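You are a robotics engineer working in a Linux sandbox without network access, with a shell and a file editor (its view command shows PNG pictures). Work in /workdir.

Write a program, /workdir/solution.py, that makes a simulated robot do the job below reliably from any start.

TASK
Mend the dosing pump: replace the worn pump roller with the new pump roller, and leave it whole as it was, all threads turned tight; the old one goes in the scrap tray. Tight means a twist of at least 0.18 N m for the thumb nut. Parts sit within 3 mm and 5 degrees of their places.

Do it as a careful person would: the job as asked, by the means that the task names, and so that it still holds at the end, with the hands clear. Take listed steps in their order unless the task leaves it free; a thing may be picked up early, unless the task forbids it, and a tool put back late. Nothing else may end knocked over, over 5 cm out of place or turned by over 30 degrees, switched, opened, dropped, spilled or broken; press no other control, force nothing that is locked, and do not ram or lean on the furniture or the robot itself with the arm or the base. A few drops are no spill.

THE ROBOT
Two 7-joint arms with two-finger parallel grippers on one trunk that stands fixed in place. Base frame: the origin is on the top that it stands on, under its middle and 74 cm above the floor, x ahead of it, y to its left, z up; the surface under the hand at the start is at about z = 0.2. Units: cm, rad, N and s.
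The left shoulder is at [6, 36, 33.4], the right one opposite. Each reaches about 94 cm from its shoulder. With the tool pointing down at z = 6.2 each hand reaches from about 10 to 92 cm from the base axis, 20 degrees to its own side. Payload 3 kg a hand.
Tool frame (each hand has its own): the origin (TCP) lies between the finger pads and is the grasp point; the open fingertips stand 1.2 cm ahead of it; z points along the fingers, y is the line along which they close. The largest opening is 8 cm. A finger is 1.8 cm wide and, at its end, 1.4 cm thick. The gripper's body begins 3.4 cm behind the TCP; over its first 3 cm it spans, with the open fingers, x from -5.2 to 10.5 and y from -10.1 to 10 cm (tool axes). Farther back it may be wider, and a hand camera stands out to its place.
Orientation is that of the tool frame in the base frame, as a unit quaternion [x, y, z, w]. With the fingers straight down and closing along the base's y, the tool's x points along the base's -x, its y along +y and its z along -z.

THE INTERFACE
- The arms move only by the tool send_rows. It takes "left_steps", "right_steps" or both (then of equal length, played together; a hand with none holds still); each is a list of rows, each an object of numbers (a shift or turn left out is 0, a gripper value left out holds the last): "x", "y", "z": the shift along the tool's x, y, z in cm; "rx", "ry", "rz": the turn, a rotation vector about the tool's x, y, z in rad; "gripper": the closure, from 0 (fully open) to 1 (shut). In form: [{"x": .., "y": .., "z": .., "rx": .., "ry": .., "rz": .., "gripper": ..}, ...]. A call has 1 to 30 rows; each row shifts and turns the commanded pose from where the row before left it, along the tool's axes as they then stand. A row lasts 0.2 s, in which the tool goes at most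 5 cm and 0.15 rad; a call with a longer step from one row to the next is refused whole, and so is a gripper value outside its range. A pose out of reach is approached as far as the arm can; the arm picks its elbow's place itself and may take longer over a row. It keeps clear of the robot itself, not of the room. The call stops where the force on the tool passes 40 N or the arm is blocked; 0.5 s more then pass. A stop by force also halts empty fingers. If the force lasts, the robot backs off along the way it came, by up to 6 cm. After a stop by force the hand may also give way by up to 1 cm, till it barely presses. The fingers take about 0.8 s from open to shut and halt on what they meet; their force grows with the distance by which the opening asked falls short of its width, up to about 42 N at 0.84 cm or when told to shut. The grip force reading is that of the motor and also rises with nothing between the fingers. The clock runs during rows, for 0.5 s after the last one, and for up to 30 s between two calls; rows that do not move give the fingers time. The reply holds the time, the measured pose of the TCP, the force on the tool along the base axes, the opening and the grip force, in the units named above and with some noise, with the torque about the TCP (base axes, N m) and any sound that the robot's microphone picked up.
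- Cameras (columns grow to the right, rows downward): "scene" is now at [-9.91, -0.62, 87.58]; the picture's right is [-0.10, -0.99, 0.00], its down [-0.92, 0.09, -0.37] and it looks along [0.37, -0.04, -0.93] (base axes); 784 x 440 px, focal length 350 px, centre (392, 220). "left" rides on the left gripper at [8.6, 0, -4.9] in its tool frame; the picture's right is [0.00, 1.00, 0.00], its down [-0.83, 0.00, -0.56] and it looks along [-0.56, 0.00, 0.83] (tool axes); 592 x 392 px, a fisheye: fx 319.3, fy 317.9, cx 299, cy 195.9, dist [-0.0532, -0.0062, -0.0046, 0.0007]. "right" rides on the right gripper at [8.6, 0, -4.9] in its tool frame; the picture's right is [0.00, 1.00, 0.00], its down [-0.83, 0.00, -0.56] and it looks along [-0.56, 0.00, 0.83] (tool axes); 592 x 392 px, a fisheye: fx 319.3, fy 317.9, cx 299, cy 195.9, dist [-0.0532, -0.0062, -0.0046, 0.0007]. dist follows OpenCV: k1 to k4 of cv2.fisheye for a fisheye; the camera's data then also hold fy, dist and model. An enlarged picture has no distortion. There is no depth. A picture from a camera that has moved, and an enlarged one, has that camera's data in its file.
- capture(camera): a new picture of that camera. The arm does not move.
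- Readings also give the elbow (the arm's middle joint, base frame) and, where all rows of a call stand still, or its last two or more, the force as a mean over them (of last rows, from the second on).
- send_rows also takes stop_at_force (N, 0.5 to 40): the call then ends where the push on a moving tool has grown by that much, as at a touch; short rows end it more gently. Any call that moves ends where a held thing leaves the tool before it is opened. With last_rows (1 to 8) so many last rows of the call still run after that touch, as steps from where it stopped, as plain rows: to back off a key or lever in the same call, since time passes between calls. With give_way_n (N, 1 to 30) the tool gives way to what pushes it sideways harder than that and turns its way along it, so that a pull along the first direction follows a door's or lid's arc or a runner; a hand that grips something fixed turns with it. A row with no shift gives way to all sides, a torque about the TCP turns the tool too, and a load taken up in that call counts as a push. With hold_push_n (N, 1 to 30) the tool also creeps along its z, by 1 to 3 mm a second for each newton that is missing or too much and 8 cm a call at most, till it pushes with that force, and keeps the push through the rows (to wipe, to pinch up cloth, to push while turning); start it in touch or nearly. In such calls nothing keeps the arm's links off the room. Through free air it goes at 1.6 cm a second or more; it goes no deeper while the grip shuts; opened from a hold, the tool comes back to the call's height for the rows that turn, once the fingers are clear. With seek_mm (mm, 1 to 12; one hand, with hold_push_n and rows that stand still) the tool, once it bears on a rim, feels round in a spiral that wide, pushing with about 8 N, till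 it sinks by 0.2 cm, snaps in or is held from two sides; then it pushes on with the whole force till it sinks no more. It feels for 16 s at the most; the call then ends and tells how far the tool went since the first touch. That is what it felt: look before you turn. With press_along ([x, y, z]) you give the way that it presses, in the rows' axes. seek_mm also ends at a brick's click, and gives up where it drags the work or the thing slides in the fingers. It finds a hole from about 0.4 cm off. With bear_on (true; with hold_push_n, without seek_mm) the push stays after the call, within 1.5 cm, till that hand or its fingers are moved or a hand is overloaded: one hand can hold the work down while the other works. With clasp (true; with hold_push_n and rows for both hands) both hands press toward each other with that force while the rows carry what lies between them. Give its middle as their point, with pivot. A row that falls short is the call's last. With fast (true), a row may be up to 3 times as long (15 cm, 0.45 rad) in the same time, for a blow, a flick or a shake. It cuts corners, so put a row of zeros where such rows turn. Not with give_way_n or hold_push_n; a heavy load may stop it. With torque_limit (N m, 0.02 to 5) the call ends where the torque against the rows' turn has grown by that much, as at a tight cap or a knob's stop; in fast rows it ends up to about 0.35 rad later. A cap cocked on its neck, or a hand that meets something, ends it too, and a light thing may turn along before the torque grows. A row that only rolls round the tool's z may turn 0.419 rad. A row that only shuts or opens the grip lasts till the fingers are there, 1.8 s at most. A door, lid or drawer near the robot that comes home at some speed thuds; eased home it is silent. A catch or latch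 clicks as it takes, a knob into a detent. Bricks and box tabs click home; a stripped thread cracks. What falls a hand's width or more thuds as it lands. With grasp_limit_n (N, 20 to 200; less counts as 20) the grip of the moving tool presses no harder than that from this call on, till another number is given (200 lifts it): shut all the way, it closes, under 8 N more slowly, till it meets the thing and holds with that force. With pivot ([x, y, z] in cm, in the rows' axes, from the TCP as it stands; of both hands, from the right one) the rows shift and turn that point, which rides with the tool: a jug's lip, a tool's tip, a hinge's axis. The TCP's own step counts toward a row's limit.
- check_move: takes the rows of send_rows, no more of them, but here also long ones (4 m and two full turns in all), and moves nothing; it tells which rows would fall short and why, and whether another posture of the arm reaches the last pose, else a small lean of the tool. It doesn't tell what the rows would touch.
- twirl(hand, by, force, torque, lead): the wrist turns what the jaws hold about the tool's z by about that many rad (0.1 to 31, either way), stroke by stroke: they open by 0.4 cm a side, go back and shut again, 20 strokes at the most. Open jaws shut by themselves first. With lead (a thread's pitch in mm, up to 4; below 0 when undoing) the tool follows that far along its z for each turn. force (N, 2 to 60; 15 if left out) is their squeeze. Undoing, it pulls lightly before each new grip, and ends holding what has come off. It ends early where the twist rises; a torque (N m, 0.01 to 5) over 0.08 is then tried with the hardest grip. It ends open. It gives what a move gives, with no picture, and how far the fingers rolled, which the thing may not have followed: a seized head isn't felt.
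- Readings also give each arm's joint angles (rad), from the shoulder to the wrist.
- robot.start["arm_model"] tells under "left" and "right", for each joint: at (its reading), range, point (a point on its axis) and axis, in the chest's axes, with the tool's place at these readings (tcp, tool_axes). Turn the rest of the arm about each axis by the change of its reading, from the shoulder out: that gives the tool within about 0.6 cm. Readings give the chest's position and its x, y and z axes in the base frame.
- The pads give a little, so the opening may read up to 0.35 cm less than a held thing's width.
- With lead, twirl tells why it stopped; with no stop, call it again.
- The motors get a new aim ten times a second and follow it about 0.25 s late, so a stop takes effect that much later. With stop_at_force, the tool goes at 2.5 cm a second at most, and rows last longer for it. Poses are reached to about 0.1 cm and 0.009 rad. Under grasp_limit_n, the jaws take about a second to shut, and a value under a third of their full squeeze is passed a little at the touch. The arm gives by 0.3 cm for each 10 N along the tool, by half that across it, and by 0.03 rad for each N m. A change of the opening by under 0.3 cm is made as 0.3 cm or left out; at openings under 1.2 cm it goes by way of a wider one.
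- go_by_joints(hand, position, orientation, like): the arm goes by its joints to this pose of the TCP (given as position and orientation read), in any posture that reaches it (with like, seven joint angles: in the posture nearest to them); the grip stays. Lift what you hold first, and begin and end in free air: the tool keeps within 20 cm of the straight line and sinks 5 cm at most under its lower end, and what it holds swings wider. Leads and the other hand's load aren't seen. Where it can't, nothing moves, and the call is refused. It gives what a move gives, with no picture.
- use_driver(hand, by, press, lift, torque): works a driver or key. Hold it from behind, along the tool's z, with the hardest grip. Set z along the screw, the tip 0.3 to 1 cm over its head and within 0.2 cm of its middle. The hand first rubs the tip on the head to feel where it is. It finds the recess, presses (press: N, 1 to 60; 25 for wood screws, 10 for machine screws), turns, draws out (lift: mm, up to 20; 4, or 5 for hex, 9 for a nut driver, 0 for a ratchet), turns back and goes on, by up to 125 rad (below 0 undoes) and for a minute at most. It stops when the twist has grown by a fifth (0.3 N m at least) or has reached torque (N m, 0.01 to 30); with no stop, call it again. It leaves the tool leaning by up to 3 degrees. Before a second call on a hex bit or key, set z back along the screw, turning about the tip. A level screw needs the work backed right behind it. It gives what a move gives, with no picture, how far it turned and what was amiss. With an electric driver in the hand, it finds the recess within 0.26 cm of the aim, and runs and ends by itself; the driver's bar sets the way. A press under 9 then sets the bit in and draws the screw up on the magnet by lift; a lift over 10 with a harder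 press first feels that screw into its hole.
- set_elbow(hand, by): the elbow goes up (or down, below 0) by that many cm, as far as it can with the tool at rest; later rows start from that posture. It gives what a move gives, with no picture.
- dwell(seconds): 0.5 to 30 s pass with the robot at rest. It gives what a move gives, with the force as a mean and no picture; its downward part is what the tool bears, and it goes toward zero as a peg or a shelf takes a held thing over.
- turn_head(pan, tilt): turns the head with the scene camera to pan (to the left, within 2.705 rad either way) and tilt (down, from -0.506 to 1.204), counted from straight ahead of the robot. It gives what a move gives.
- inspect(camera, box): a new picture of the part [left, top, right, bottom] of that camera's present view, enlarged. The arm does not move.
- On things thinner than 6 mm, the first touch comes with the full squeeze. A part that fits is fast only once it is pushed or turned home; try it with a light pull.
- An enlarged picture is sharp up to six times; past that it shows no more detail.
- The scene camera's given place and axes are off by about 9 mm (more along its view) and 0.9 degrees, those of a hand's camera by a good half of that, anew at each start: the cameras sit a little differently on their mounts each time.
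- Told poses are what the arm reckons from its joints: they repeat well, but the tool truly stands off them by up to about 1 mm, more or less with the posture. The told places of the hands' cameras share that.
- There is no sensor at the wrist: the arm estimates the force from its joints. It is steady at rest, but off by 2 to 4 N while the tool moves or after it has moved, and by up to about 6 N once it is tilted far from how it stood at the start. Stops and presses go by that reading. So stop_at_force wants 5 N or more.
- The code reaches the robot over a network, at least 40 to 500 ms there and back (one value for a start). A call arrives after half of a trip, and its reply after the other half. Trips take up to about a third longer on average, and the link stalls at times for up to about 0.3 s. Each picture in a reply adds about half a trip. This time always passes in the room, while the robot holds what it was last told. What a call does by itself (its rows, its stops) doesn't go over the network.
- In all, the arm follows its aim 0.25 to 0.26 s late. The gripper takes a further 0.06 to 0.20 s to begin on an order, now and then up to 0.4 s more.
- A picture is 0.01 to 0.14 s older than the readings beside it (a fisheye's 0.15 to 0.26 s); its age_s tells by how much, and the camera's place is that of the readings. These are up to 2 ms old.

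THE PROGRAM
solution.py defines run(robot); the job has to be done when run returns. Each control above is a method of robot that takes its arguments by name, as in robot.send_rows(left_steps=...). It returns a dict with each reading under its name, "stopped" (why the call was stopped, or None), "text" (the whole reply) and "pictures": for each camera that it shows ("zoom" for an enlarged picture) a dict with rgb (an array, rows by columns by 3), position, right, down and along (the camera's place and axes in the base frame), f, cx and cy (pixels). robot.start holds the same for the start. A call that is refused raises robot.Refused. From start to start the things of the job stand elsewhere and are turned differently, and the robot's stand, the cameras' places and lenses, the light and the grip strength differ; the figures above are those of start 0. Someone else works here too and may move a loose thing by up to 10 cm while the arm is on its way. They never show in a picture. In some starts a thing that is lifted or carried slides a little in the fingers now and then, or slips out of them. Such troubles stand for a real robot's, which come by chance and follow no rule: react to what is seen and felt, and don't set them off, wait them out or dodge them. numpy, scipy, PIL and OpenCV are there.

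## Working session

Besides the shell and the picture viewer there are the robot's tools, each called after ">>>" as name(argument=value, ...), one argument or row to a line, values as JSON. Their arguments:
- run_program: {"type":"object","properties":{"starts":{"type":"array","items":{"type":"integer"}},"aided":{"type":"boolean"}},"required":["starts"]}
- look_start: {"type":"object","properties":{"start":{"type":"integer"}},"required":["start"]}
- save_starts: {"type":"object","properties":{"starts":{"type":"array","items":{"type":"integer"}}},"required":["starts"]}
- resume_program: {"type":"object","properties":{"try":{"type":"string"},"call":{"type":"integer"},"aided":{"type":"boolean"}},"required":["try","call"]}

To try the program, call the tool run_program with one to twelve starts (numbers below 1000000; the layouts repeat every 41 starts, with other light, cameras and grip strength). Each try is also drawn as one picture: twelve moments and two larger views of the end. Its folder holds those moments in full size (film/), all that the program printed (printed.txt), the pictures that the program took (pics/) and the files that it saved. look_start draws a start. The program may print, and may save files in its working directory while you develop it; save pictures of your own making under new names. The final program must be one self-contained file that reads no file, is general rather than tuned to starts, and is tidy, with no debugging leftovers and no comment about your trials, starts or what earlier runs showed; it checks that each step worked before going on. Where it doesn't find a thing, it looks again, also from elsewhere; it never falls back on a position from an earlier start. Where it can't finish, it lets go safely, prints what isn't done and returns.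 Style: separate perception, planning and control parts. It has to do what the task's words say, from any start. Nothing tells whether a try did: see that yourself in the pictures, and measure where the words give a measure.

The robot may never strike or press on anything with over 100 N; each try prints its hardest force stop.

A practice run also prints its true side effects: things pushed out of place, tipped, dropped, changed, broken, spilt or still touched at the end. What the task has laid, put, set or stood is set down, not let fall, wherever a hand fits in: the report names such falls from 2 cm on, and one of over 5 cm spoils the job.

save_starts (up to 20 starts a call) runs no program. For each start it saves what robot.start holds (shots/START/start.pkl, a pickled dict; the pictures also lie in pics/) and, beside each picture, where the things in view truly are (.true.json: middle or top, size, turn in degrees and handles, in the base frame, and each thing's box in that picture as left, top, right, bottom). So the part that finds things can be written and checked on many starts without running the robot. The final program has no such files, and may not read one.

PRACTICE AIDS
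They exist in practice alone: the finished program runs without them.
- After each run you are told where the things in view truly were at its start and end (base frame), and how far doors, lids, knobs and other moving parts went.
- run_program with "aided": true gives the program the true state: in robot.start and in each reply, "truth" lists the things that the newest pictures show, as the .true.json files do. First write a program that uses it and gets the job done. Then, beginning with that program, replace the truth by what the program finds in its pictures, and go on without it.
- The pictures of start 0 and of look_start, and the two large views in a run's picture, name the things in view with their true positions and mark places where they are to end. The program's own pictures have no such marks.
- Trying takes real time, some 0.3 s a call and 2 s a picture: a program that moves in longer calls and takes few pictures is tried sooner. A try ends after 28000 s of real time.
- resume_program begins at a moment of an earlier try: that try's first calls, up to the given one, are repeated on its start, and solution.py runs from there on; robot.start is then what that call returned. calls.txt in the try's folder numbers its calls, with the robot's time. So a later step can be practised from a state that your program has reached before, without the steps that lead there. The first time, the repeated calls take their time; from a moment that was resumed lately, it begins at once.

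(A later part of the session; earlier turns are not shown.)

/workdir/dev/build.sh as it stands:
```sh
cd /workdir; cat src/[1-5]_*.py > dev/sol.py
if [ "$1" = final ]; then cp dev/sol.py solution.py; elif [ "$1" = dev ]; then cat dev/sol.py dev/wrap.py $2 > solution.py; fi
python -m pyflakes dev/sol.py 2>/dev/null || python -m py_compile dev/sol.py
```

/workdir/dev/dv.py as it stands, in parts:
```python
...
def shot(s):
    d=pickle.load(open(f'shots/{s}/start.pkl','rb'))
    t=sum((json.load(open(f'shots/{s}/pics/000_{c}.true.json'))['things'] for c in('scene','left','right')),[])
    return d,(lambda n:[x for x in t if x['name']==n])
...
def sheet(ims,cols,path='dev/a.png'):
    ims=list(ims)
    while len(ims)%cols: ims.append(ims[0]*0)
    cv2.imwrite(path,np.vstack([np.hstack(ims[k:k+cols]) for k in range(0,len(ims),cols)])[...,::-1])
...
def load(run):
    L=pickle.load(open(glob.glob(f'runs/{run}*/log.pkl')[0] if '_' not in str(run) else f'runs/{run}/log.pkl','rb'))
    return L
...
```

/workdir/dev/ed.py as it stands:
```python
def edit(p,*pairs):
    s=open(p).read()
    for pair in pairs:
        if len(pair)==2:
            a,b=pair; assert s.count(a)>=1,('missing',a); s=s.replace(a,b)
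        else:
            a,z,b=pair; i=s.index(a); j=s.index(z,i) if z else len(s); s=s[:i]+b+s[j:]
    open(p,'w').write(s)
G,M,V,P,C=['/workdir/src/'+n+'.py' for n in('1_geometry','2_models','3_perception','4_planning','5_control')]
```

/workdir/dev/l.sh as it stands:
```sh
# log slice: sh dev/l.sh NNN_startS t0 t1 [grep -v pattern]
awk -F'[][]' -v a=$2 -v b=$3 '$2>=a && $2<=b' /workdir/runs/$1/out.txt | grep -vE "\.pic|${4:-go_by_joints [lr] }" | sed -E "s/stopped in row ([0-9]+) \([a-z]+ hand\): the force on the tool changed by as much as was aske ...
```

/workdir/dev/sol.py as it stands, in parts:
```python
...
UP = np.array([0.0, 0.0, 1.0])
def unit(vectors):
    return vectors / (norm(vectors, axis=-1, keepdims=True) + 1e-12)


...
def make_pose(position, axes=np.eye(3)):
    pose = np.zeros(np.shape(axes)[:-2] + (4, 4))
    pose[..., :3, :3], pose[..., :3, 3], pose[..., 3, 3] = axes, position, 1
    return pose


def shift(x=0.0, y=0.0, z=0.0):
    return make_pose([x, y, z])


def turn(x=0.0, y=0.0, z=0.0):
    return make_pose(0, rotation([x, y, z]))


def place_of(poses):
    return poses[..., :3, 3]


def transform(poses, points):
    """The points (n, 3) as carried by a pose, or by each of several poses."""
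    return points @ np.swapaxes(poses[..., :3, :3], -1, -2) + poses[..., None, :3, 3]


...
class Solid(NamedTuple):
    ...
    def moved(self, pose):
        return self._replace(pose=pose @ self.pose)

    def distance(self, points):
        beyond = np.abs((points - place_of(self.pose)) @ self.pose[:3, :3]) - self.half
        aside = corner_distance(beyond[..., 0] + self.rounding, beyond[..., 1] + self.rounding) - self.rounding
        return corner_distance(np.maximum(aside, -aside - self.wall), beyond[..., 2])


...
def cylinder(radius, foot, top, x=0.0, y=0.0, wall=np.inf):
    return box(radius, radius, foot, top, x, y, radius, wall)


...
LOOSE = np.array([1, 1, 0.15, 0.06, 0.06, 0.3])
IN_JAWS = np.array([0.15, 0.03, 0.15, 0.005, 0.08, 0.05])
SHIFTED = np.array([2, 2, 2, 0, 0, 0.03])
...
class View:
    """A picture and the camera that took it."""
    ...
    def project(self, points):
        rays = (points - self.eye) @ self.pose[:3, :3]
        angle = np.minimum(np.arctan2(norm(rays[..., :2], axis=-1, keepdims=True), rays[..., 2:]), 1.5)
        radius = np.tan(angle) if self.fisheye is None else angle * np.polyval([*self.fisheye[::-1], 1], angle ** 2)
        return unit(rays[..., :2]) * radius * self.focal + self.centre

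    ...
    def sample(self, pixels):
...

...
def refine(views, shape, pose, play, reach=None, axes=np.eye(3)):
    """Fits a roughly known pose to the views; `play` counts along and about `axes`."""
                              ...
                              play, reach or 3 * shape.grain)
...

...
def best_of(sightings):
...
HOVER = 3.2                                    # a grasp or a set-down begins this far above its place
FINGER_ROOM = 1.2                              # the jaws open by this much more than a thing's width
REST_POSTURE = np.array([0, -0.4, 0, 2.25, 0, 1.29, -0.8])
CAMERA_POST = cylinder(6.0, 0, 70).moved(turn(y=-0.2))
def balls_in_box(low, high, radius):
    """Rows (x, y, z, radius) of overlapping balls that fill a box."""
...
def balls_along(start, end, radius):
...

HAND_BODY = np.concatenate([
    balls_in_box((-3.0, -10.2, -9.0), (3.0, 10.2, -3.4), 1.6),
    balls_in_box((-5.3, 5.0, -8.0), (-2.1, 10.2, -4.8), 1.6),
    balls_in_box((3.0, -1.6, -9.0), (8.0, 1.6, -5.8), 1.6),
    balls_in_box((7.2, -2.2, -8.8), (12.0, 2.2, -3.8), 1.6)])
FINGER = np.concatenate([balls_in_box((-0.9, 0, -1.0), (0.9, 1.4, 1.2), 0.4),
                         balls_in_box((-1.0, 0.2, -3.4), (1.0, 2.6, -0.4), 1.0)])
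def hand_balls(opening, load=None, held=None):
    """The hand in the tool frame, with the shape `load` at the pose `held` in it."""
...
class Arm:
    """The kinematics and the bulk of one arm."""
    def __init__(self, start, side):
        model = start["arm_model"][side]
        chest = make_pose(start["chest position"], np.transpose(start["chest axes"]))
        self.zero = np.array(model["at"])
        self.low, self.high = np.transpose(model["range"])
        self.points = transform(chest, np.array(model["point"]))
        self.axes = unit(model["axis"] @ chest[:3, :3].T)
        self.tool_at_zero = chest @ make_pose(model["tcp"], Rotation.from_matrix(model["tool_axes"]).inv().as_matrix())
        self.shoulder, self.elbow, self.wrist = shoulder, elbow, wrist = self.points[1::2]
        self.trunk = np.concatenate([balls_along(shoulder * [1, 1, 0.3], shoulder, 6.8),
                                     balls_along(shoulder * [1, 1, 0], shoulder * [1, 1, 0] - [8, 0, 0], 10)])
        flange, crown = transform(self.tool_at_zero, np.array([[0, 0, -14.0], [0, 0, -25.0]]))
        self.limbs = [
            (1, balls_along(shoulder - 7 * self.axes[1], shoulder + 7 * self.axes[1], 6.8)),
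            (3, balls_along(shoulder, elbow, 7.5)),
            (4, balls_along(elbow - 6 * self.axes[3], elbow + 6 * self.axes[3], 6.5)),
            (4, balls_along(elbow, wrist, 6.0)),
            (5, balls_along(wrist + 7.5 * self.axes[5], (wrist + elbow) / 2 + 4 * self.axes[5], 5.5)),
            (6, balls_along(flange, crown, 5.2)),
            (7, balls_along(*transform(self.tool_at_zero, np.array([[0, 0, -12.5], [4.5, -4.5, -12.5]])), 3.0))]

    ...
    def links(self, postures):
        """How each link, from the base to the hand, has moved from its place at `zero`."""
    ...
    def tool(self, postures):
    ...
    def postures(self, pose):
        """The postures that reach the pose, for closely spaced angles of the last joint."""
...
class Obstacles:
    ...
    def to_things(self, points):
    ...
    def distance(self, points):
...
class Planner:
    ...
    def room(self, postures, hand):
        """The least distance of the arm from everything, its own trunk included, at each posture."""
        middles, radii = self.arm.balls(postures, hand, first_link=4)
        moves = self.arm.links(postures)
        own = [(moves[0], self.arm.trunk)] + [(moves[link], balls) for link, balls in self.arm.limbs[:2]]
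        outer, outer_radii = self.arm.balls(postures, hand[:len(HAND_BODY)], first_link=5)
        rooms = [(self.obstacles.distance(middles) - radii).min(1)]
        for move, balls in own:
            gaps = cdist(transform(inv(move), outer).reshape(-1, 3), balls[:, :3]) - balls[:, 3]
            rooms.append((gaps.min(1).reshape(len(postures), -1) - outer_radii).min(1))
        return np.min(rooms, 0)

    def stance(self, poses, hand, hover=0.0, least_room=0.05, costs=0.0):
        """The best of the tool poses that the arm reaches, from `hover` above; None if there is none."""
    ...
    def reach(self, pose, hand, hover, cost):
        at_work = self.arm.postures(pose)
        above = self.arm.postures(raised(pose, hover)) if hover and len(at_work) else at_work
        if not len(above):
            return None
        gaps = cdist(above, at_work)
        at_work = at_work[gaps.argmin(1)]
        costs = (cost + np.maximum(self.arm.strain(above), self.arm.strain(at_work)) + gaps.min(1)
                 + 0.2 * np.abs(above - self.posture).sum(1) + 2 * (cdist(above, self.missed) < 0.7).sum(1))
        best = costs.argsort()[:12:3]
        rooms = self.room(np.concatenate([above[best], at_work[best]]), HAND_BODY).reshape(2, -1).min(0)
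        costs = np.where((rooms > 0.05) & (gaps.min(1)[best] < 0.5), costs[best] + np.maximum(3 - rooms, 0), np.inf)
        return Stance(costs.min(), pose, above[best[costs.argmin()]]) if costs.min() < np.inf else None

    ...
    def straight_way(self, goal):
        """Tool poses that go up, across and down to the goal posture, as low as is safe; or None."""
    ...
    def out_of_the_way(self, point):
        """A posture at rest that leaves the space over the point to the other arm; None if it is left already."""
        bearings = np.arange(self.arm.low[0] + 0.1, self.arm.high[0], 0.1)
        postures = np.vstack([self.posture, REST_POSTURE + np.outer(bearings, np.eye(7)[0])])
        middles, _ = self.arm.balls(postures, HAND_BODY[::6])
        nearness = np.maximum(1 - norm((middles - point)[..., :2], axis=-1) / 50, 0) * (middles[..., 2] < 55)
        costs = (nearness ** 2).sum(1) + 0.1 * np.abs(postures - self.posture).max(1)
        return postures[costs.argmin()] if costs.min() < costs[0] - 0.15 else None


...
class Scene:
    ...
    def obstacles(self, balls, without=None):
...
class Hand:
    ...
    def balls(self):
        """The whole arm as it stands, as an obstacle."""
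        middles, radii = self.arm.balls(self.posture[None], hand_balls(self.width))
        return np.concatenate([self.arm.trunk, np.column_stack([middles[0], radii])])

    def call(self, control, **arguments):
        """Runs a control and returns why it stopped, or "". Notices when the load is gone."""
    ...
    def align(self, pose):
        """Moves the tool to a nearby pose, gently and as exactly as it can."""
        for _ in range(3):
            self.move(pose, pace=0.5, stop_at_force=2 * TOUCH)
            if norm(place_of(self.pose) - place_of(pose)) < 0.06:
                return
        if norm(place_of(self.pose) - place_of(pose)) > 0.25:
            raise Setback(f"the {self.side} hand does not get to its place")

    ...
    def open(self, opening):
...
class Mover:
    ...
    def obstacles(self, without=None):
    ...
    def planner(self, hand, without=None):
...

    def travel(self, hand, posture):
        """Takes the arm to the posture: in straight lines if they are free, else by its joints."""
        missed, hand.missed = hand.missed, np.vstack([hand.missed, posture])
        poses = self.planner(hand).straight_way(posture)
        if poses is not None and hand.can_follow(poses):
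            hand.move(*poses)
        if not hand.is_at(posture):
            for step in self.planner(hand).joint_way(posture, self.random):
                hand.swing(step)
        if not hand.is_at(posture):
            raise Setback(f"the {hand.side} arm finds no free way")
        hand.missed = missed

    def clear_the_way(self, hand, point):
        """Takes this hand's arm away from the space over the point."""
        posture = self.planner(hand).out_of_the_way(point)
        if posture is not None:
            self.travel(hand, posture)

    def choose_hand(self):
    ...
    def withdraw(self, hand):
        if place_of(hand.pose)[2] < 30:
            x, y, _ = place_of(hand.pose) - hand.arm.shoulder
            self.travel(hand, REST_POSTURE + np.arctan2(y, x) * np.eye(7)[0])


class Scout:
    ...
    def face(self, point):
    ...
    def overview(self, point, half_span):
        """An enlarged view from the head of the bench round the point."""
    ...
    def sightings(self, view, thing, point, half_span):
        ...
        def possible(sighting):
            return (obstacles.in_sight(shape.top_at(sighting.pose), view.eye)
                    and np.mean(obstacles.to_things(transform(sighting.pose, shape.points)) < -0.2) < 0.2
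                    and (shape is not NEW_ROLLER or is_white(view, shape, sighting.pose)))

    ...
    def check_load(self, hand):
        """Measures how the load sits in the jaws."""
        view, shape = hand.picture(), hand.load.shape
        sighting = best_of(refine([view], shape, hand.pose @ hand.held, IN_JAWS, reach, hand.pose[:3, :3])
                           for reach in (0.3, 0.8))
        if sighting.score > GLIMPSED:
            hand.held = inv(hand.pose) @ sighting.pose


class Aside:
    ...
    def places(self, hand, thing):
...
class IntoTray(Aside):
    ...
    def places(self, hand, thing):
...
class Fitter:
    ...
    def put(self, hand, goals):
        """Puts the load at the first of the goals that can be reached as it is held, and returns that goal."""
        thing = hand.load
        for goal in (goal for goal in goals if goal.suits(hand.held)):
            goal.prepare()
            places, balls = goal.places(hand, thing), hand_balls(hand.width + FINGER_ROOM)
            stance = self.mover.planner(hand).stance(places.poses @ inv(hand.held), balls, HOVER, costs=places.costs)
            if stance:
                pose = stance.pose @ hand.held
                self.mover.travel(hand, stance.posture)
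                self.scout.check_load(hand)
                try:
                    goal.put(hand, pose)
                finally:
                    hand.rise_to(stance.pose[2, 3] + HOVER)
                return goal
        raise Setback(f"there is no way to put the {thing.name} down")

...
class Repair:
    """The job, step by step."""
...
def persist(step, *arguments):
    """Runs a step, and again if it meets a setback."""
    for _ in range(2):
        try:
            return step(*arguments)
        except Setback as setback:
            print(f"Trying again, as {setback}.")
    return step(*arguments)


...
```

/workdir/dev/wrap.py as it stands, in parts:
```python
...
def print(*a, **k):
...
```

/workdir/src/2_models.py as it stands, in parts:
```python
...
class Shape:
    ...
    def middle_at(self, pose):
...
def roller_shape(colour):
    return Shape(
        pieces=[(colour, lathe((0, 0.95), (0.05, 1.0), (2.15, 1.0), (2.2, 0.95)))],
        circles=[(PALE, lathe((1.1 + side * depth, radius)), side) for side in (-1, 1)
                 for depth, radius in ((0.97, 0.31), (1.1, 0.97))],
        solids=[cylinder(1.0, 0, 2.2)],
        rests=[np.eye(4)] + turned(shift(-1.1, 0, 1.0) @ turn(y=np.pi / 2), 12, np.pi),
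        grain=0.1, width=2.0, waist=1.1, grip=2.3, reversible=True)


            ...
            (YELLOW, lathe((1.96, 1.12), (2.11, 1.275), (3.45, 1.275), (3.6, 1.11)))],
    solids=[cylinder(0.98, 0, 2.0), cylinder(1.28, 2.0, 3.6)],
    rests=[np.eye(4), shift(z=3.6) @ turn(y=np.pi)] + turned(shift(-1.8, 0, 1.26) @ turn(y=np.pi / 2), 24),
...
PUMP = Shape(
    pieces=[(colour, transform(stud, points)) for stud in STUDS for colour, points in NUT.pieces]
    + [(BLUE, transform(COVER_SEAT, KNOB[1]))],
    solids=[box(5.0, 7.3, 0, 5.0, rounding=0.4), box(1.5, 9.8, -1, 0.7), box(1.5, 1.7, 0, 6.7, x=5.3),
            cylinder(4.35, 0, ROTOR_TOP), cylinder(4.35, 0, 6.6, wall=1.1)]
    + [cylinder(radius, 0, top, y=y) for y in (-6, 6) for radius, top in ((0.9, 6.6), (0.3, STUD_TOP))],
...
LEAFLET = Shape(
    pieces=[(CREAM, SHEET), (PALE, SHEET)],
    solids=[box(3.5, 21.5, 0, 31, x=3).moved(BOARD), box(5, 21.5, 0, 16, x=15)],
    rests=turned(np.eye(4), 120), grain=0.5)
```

View /workdir/runs/009_start5/film.png

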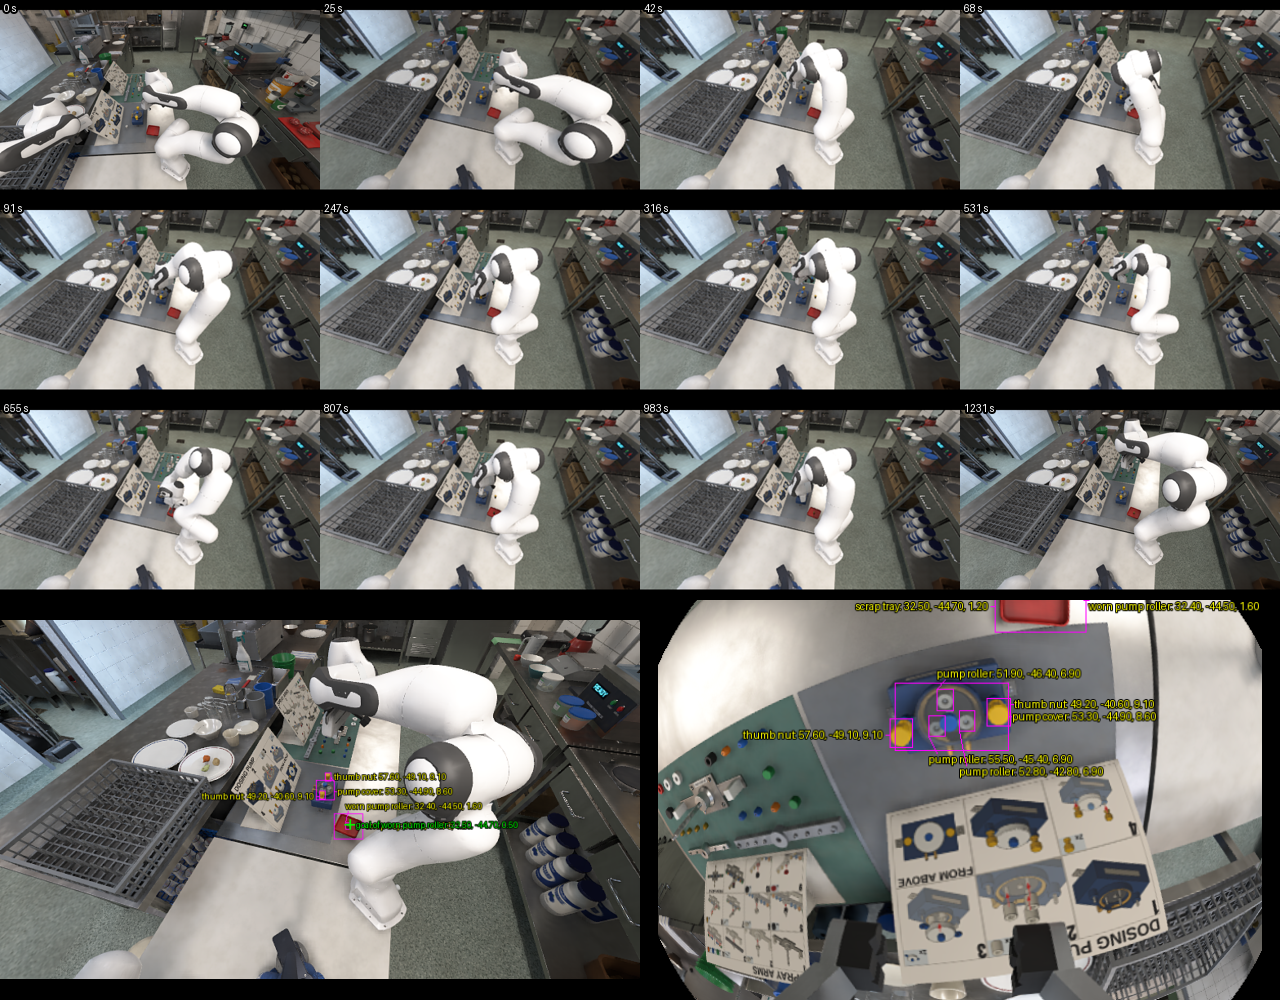

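```bash
cd /workdir; cat > dev/t8.py <<'E'
from dv import *
d,T=shot(3); R=Arm(d,'right'); Lf=Arm(d,'left')
def parts(a,q):
    mv=a.links(np.array([q])); P=[('trunk',a.trunk)]
    P+=[(f'L{l}.{i}',np.c_[transform(mv[l],b[:,:3])[0],b[:,3]]) for i,(l,b) in enumerate(a.limbs)]
    return P+[('hand',np.c_[transform(mv[-1]@a.tool_at_zero,HAND_BODY[:,:3])[0],HAND_BODY[:,3]])]
def gaps(A,B):
    return ' '.join(f'{a}/{b}:{g:.1f}' for g,a,b in sorted(((cdist(x[:,:3],y[:,:3])-x[:,3:]-y[:,3]).min(),a,b) for a,x in A for b,y in B)[:4])
ql=[-0.67,-0.46,-0.5,2.24,-0.23,1.32,-0.6]
for n,q in (('ref',[1.35,0.47,0.01,2.09,-0.01,0.57,-0.19]),('ok',[1.11,0.48,0.25,2.1,-0.2,0.58,-0.06]),('ref',[1.16,0.47,0.20,2.09,-0.16,0.58,-1.39]),('ok',[1.06,.44,.28,2.16,-.2,.55,-.58])):
    print(n,gaps(parts(R,q),parts(Lf,ql)))
for n,q in (('ref',[0.95,-1.36,-1.28,3.01,-1.26,1.40,0.05]),('ok',[0.7,-1.21,-1.19,2.92,-1.11,1.35,-0.56]),('ref',[0.78,-1.26,-1.22,2.95,-1.16,1.37,0]),('okrows',[0.72,-1.12,-1.16,2.96,-1.08,1.24,-0.06]),('okrows',[0.72,-1.05,-1.1,3.02,-1.05,1.12,0.43])):
    p=parts(Lf,q); print(n,gaps(p[4:],p[:2]),'|',gaps(p[6:],p[2:3]))
d,T=shot(5); R=Arm(d,'right'); tool=R.tool(np.array([[0.01,0.46,0.09,2.38,0.94,0.36,0.9]]))[0]; print(tool); tool[:3,3]=[53.62,-31.26,2.65]
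B=hand_balls(3.06); W=transform(tool,B[:,:3])
for nm,sh,P in(('pump',PUMP,make_pose([53.35,-44.9,.2])@turn(z=np.pi/4)),('leaf',LEAFLET,make_pose([68,-22.9,.2])@turn(z=np.radians(48))@shift(-7.6))):
  for i,s in enumerate(sh.solids):
    g=s.moved(P).distance(W)-B[:,3]; print(nm,i,g.min().round(2),B[g.argmin()])
print(transform(inv(tool),np.array([[49.2,-40.6,8.45],[57.1,-41.2,6.9]])),(W[:,2]-B[:,3]).min())
E
python dev/t8.py;  sh dev/l.sh 009_start0 262 280 "xx" | head -24
```

```text
ref L6.5/L1.0:0.3 hand/trunk:3.2 L5.4/L1.0:4.5 L4.3/L1.0:6.4
ok L6.5/L1.0:0.3 hand/trunk:3.4 L5.4/L1.0:5.9 L6.5/L3.1:6.6
ref L6.5/L1.0:0.3 L5.4/L1.0:5.3 hand/trunk:6.0 L7.6/L1.0:6.3
ok L6.5/L1.0:2.2 L5.4/L1.0:7.4 L7.6/L1.0:7.8 L6.5/L3.1:8.4
ref L4.3/L1.0:-0.5 L7.6/L1.0:5.6 L4.3/trunk:5.6 L5.4/L1.0:6.6 | L7.6/L3.1:10.0 hand/L3.1:12.7 L6.5/L3.1:13.9
ok L4.3/L1.0:2.4 hand/L1.0:7.5 L7.6/L1.0:7.9 L4.3/trunk:8.0 | hand/L3.1:11.9 L7.6/L3.1:13.4 L6.5/L3.1:16.3
ref L4.3/L1.0:1.5 L7.6/L1.0:6.6 L4.3/trunk:7.2 L5.4/L1.0:8.0 | L7.6/L3.1:11.4 hand/L3.1:13.3 L6.5/L3.1:15.5
okrows L4.3/L1.0:1.4 L4.3/trunk:6.9 L7.6/L1.0:7.0 L5.4/L1.0:7.5 | L7.6/L3.1:11.4 hand/L3.1:13.4 L6.5/L3.1:15.6
okrows L4.3/L1.0:-0.1 L4.3/trunk:5.4 L5.4/L1.0:5.8 hand/L1.0:5.9 | hand/L3.1:9.6 L7.6/L3.1:11.3 L6.5/L3.1:14.3
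[[  0.13   0.99   0.05  53.74]
 [  0.93  -0.14   0.33 -31.19]
 [  0.33   0.01  -0.94   2.61]
 [  0.     0.     0.     1.  ]]
pump 0 1.44 [-1.4  -2.15 -5.    1.6 ]
pump 1 5.37 [-1.4 -4.3 -5.   1.6]
pump 2 1.0 [-3.7  6.6 -6.4  1.6]
pump 3 3.69 [-3.7  6.6 -6.4  1.6]
pump 4 3.46 [-3.7  6.6 -6.4  1.6]
pump 5 9.08 [-3.7  6.6 -6.4  1.6]
pump 6 9.66 [-3.7  6.6 -6.4  1.6]
pump 7 4.22 [-1.4  -2.15 -7.4   1.6 ]
pump 8 4.36 [-1.4  -2.15 -7.4   1.6 ]
leaf 0 4.49 [10.4  0.6 -5.4  1.6]
leaf 1 9.7 [10.4  0.6 -5.4  1.6]
[[-7.36 -3.07 -8.77]
 [-7.44  4.83 -7.09]] 1.3124316995823384
[266] .71 twirl r 0 {'by': -18.85, 'force': 25, 'lead': -1.0} [25.97 16.49 11.56] F [ 0.3 -0.3 -1.7] Mz -0.07 w 2.46 -6.283 STOP it has come off its thread and is still h
[267] .72 r 2 {'grasp_limit_n': 200} [25.97 16.49 11.55] F [ 0.2 -0.3 -1.9] Mz -0.07 w 2.46 
[268] check_load: first thumb nut sc 0.66 held [0.11 0. 3.14] -0.9 [25.94 16.57 10.21] lean 0.9 ERR [-0.06 0.07 0.01] truetilt 0 (pic 16)
[270] .75 r 5 {saf: 35} [25.97 16.48 13.6 ] F [ 0.4 -0.6 -1.3] Mz -0.02 w 2.46 
[271] check_load: first thumb nut sc 0.67 held [0.14 0.01 3.14] -0.7 [25.94 16.59 12.25] lean 0.7 ERR [-0.06 0.09 0.05] truetilt 0 (pic 17)
[276] .81 r 14 [30.44 26.99 6.55] F [ 0. -1.2 0.3] Mz -0.04 w 2.46 
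[276] joint_way: 2 from [ 0.59 0.93 0.73 1.64 -0.76 0.88 -2.31] to [ 1.14 0.75 0.06 1.68 -0.06 0.73 -2.7 ] (pic 19)
[278] .82 go_by_joints r 0 [33.56 25.76 9.47] F [ 0.9 -0.3 -0.4] Mz -0.05 w 0.0 STOP stopped (right hand): the held thing left the tool; the commanded pose is now the mea
[279] .83 r 2 [33.54 25.74 9.43] F [ 1.1 -0.2 -0.2] Mz -0.05 w 3.7 
[279] SAY Trying again, as the first thumb nut has slipped out of the fingers.
[280] sightings: first thumb nut at [33.7 26. 0.2] 0.56[23.7 21.5 1.4] 0.25[25.7 23. 2. ] (pic 20)
```

```bash
cd /workdir/dev && python - <<'E'
from ed import *
edit(M,('solids=[cylinder(0.98, 0, 2.0), cyl','solids=[cylinder(0.98, 0, 3.6), cyl'),('waist=1.1, grip=2.3','waist=1.1, grip=2.4'))
edit(V,('IN_JAWS = np.array([0.15, 0.03, 0.15, 0.005, 0.08, 0.05])','SLID = np.array([0.15, 0.03, 0.15, 0, 0, 0.05])\nSWIVELLED = np.array([0.15, 0.03, 0.15, 0.005, 0.08, 0.05])'))
edit(P,('''REST_POSTURE =''','''ARM_MARGIN = 1.2                               # the robot keeps its own parts this far apart
REST_POSTURE ='''),
('''            (4, balls_along(elbow, wrist, 6.0)),
''','''            (4, balls_along(elbow, (elbow + wrist) / 2, 6.0)),
            (5, balls_along((elbow + 2 * wrist) / 3, wrist, 6.0)),
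'''),
('''        outer, outer_radii = self.arm.balls(postures, hand[:len(HAND_BODY)], first_link=5)
''','''        return np.min(rooms, 0)''','''        rooms = [(self.obstacles.distance(middles) - radii).min(1)]
        for (move, balls), first_link in zip(own, (5, 5, 6)):
            outer, outer_radii = self.arm.balls(postures, HAND_BODY, first_link)
            gaps = cdist(transform(inv(move), outer).reshape(-1, 3), balls[:, :3]) - balls[:, 3] - ARM_MARGIN
            rooms.append((gaps.min(1).reshape(len(postures), -1) - outer_radii).min(1))
'''),
('''                 + 0.2 * np.abs(above - self.posture).sum(1) + 2 * (cdist(above, self.missed) < 0.7).sum(1))
''','''                 + 0.2 * np.abs(above - self.posture).sum(1)
                 + sum((cdist(above[:, :joints], self.missed[:, :joints]) < 0.6).sum(1) for joints in (6, 7)))
'''),
('''        middles, _ = self.arm.balls(postures, HAND_BODY[::6])
''','''        return postures[costs.argmin()] if''','''        middles, radii = self.arm.balls(postures, HAND_BODY[::6])
        gaps = np.where(middles[..., 2] < 55, norm((middles - point)[..., :2], axis=-1) - radii, np.inf)
        costs = ((np.maximum(1 - gaps / 45, 0) ** 2).sum(1) + 0.5 * np.maximum(15 - gaps.min(1), 0)
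                 + 0.1 * np.abs(postures - self.posture).max(1))
'''),
('REST_POSTURE = np.array([0, -0.4, 0, 2.25, 0, 1.29, -0.8])','REST_POSTURE = np.array([0, -0.1, 0, 2.0, 0, 0.9, -0.8])'))
edit(C,('''        return np.concatenate([self.arm.trunk, np.column_stack([middles[0], radii])])
''','''        return np.concatenate([self.arm.trunk, np.column_stack([middles[0], radii])]) + [0, 0, 0, ARM_MARGIN]
'''),
('''    def travel(self, hand, posture):''','''    def travel(self, hand, posture, by_joints=False):'''),
('''        poses = self.planner(hand).straight_way(posture)
''','''        poses = None if by_joints else self.planner(hand).straight_way(posture)
'''),
('''        if posture is not None:
            self.travel(hand, posture)
''','''        if posture is not None:
            self.travel(hand, posture, by_joints=True)
'''),
('REST_POSTURE + np.arctan2(y, x) * np.eye(7)[0]','REST_POSTURE + np.arctan2(y, x) * hand.arm.axes[0, 2] * np.eye(7)[0]'),
('''            if norm(place_of(self.pose) - place_of(pose)) < 0.06:''','''            if norm(place_of(self.pose - pose) * [1, 1, 0.3]) < 0.07:'''),
('''                    and np.mean(obstacles.to''','''                    and obstacles.to_things(shape.middle_at(sighting.pose)) > -0.45
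                    and np.mean(obstacles.to'''),
('''        sighting = best_of(refine([view], shape, hand.pose @ hand.held, IN_JAWS, reach, hand.pose[:3, :3])
                           for reach in (0.3, 0.8))
''','''        slid, swivelled = (best_of(refine([view], shape, hand.pose @ hand.held, play, reach, hand.pose[:3, :3])
                                   for reach in (0.3, 0.8)) for play in (SLID, SWIVELLED))
        sighting = swivelled if swivelled.score > slid.score + 0.12 else slid
'''),
('''    for _ in range(2):
        try:
            return step''','''    for _ in range(4):
        try:
            return step'''))
E
cat > x_hand.py <<'E'
def _main(robot):
    job = _ST['job'] = Repair(robot); h = job.mover.hands[0]
    eye = job.scout.head_view.eye
    p = np.array([42., -5, 52]); d = unit(p - eye); side = unit(np.cross(UP, d)); up = np.cross(d, side)
    job.scout.face(p)
    out = []
    for ang in (0, np.pi/2, np.pi, -np.pi/2):
        pose = make_pose(p, np.transpose([d, np.cross(side, d), side])) @ turn(z=ang) @ shift(z=8)
        try:
            h.call('go_by_joints', hand='right', position=place_of(pose).tolist(), orientation=Rotation.from_matrix(pose[:3,:3]).as_quat().tolist())
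        except Setback: continue
        h.call('dwell', seconds=0.5)
        out.append((vars(job.scout.overview(p, 16)), h.pose, h.posture))
    _pickle.dump(out, open('hand.pkl', 'wb'))
E
cd ..; sh dev/build.sh dev dev/x_hand.py; python - <<'E'
import sys; sys.path.insert(0,'dev')
from dv import *
d,T=shot(0); R=Arm(d,'right'); print(R.tool(REST_POSTURE[None])[0]); m,r=R.balls(REST_POSTURE[None],hand_balls(8),4); print((m[0,:,0]+r).max(),(m[0,:,2]-r).min())
E
```

```text
[[ -0.66  -0.68   0.34  65.28]
 [ -0.72   0.7   -0.   -36.01]
 [ -0.23  -0.24  -0.94  44.51]
 [  0.     0.     0.     1.  ]]
71.93425050327201 42.03591135419236
```

>>> run_program(
  starts=[0],
  aided=true,
)

```text
start 0: the program ran to its end; ended at 23 s after 15 calls; force stops 0; side effects: none; picture: runs/010_start0/film.png
truly, at the start (base frame, cm): pump roller middle [17.1, 14.5, 1.3], turned 62.0 degrees; pump roller middle [27.1, 8.6, 6.9], turned -90.0 degrees; pump roller middle [27.1, 12.4, 6.9], turned -90.0 degrees; pump cover middle [26.0, 10.5, 8.6], turned -90.0 degrees; thumb nut middle [26.0, 16.5, 9.1], turned -90.0 degrees; thumb nut middle [26.0, 4.5, 9.1], turned -90.0 degrees; worn pump roller middle [23.8, 10.5, 6.9], turned -90.0 degrees; doser scrap top [19.6, -8.2, 0.6], turned -76.0 degrees; coffee cup middle [81.2, -3.9, 17.3], turned -20.0 degrees; dosing pump leaflet middle [49.3, 10.0, 13.5], turned -87.0 degrees; onion end middle [80.0, 14.1, 15.9], turned -70.0 degrees; saucer middle [79.0, -17.0, 14.9], turned -90.0 degrees; carrot end middle [85.9, 13.2, 15.8], turned -79.0 degrees; dinner plate middle [83.5, 16.5, 15.2], turned -50.0 degrees; cabbage stalk middle [83.0, 19.0, 16.0], turned -90.0 degrees; cutlery cup middle [78.0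, -32.5, 20.3], turned -90.0 degrees
truly, at the end (base frame, cm): pump roller middle [17.1, 14.5, 1.3], turned 62.0 degrees; pump roller middle [27.1, 8.6, 6.9], turned -90.0 degrees; pump roller middle [27.1, 12.4, 6.9], turned -90.0 degrees; pump cover middle [26.0, 10.5, 8.6], turned -90.0 degrees; thumb nut middle [26.0, 16.5, 9.1], turned -90.0 degrees; thumb nut middle [26.0, 4.5, 9.1], turned -90.0 degrees; worn pump roller middle [23.8, 10.5, 6.9], turned -90.0 degrees; dosing pump leaflet middle [49.3, 10.0, 13.5], turned -87.0 degrees
```

```bash
cd /workdir; sed -i 's/REST_POSTURE = np.array(\[0, -0.1, 0, 2.0, 0, 0.9, -0.8\])/REST_POSTURE = np.array([0, -0.2, 0, 2.1, 0, 1.24, -0.8])/' src/4_planning.py; sh dev/build.sh; cat > dev/t9.py <<'E'
from dv import *
ims=[]
for vd,pose,q in pickle.load(open('runs/010_start0/hand.pkl','rb')):
    v=View(**vd); e=transform(inv(pose),v.eye[None])[0]; ax=int(np.abs(e[0])>np.abs(e[1]))
    k=22; u,z=np.meshgrid(np.arange(-14,14,1/k),np.arange(-18,3,1/k)); P=np.zeros(u.shape+(3,)); P[...,ax]=u; P[...,2]=z
    im=np.uint8(v.sample(v.project(P@pose[:3,:3].T+pose[:3,3]))).copy()
    mask=np.zeros(im.shape[:2],np.uint8)
    for b in hand_balls(8):
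        s=e[1-ax]/(e[1-ax]-b[1-ax]); p=e+(b[:3]-e)*s; cv2.circle(mask,(int((p[ax]+14)*k),int((p[2]+18)*k)),int(b[3]*k*s),1,-1)
    cv2.drawContours(im,cv2.findContours(mask,0,1)[0],-1,(255,0,255),1)
    for t in range(-14,14,2): cv2.putText(im,str(t),((t+14)*k-6,im.shape[0]-3),0,.4,(255,0,0))
    for t in range(-18,3,2): cv2.putText(im,str(t),(0,(t+18)*k+4),0,.4,(255,0,0))
    print(e,ax); ims.append(im)
sheet(ims,2)
E
python dev/t9.py
```

```text
[-62.77  -6.02  -7.71] 1
[-6.39 62.69 -8.06] 0
[62.73  6.35 -7.91] 1
[  6.19 -62.76  -7.76] 0
```

View /workdir/dev/a.png

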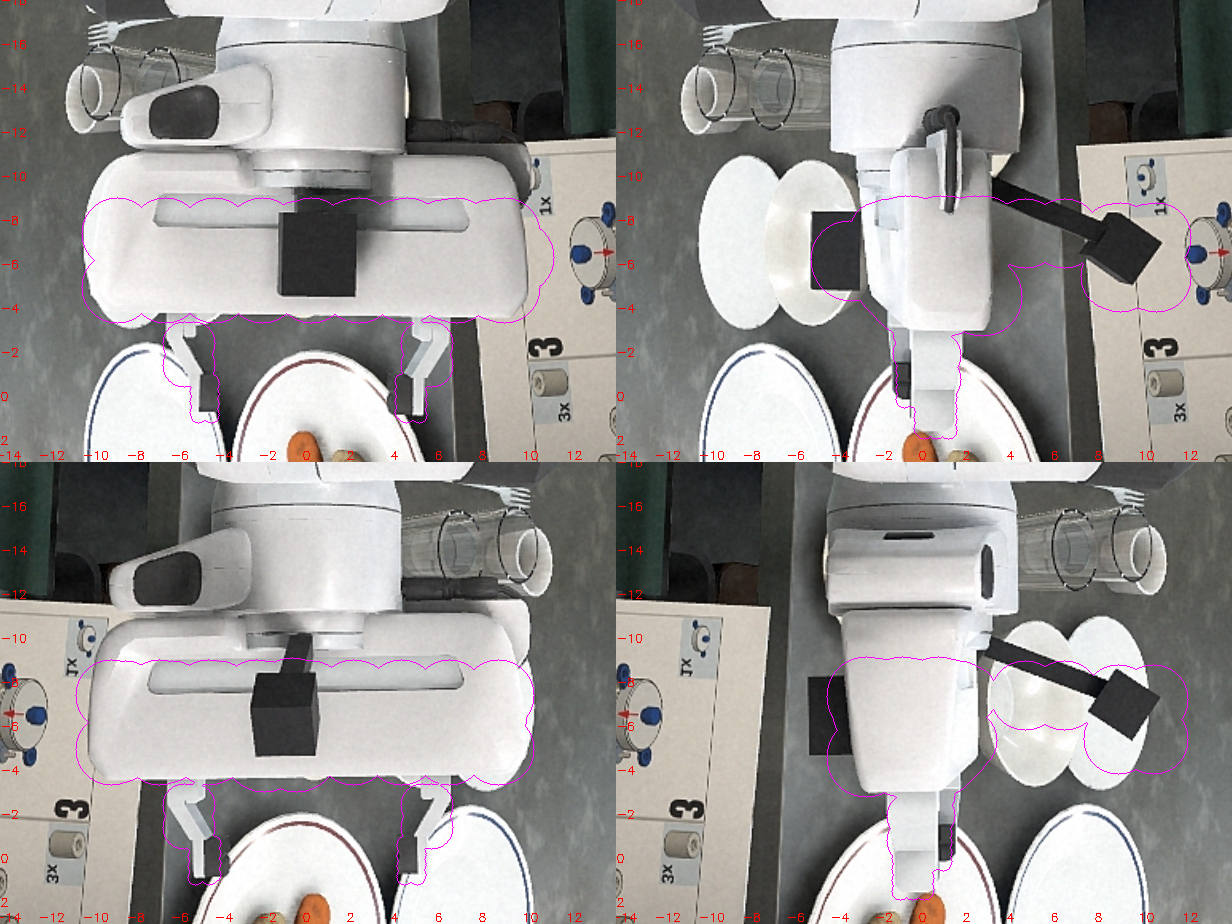

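```bash
cd /workdir/dev && python - <<'E'
from ed import *
edit(P,('HAND_BODY = np.concatenate([','FINGER = ','''HAND_BODY = np.concatenate([
    balls_in_box((-2.6, -10.4, -6.6), (2.6, 10.4, -3.4), 1.6),
    balls_in_box((-3.3, -10.9, -12.2), (3.3, 10.9, -5.6), 3.3),
    balls_in_box((-5.8, -2.2, -8.6), (-2.4, 2.2, -4.1), 1.3),
    balls_along((3.0, 0, -9.8), (8.0, 0, -7.5), 1.2), [(9.0, 0, -6.7, 2.5)]])
'''),
('np.array([[0, 0, -12.5], [4.5, -4.5, -12.5]])), 3.0)','np.array([[0, -3.0, -13.0], [0, -6.0, -13.0]])), 3.8)'))
edit(C,('''            stance = self.mover.planner(hand).stance(places.poses @ inv(hand.held), balls, HOVER, costs=places.costs)
''','''            stance = self.mover.planner(hand).stance(places.poses @ inv(hand.held), balls, HOVER, -0.2, places.costs)
'''))
E
cd ..; sh dev/build.sh dev; python -c "
import sys; sys.path.insert(0,'dev')
from dv import *
print(len(HAND_BODY), HAND_BODY[-26:])" | head -30
```

```text
39 [[ 1.    0.   -5.    1.6 ]
 [ 1.    2.2  -5.    1.6 ]
 [ 1.    4.4  -5.    1.6 ]
 [ 1.    6.6  -5.    1.6 ]
 [ 1.    8.8  -5.    1.6 ]
 [ 0.   -7.6  -8.9   3.3 ]
 [ 0.   -3.8  -8.9   3.3 ]
 [ 0.    0.   -8.9   3.3 ]
 [ 0.    3.8  -8.9   3.3 ]
 [ 0.    7.6  -8.9   3.3 ]
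 [-4.5  -0.9  -7.3   1.3 ]
 [-4.5  -0.9  -5.4   1.3 ]
 [-4.5   0.9  -7.3   1.3 ]
 [-4.5   0.9  -5.4   1.3 ]
 [-3.7  -0.9  -7.3   1.3 ]
 [-3.7  -0.9  -5.4   1.3 ]
 [-3.7   0.9  -7.3   1.3 ]
 [-3.7   0.9  -5.4   1.3 ]
 [ 3.    0.   -9.8   1.2 ]
 [ 3.83  0.   -9.42  1.2 ]
 [ 4.67  0.   -9.03  1.2 ]
 [ 5.5   0.   -8.65  1.2 ]
 [ 6.33  0.   -8.27  1.2 ]
 [ 7.17  0.   -7.88  1.2 ]
 [ 8.    0.   -7.5   1.2 ]
 [ 9.    0.   -6.7   2.5 ]]
```

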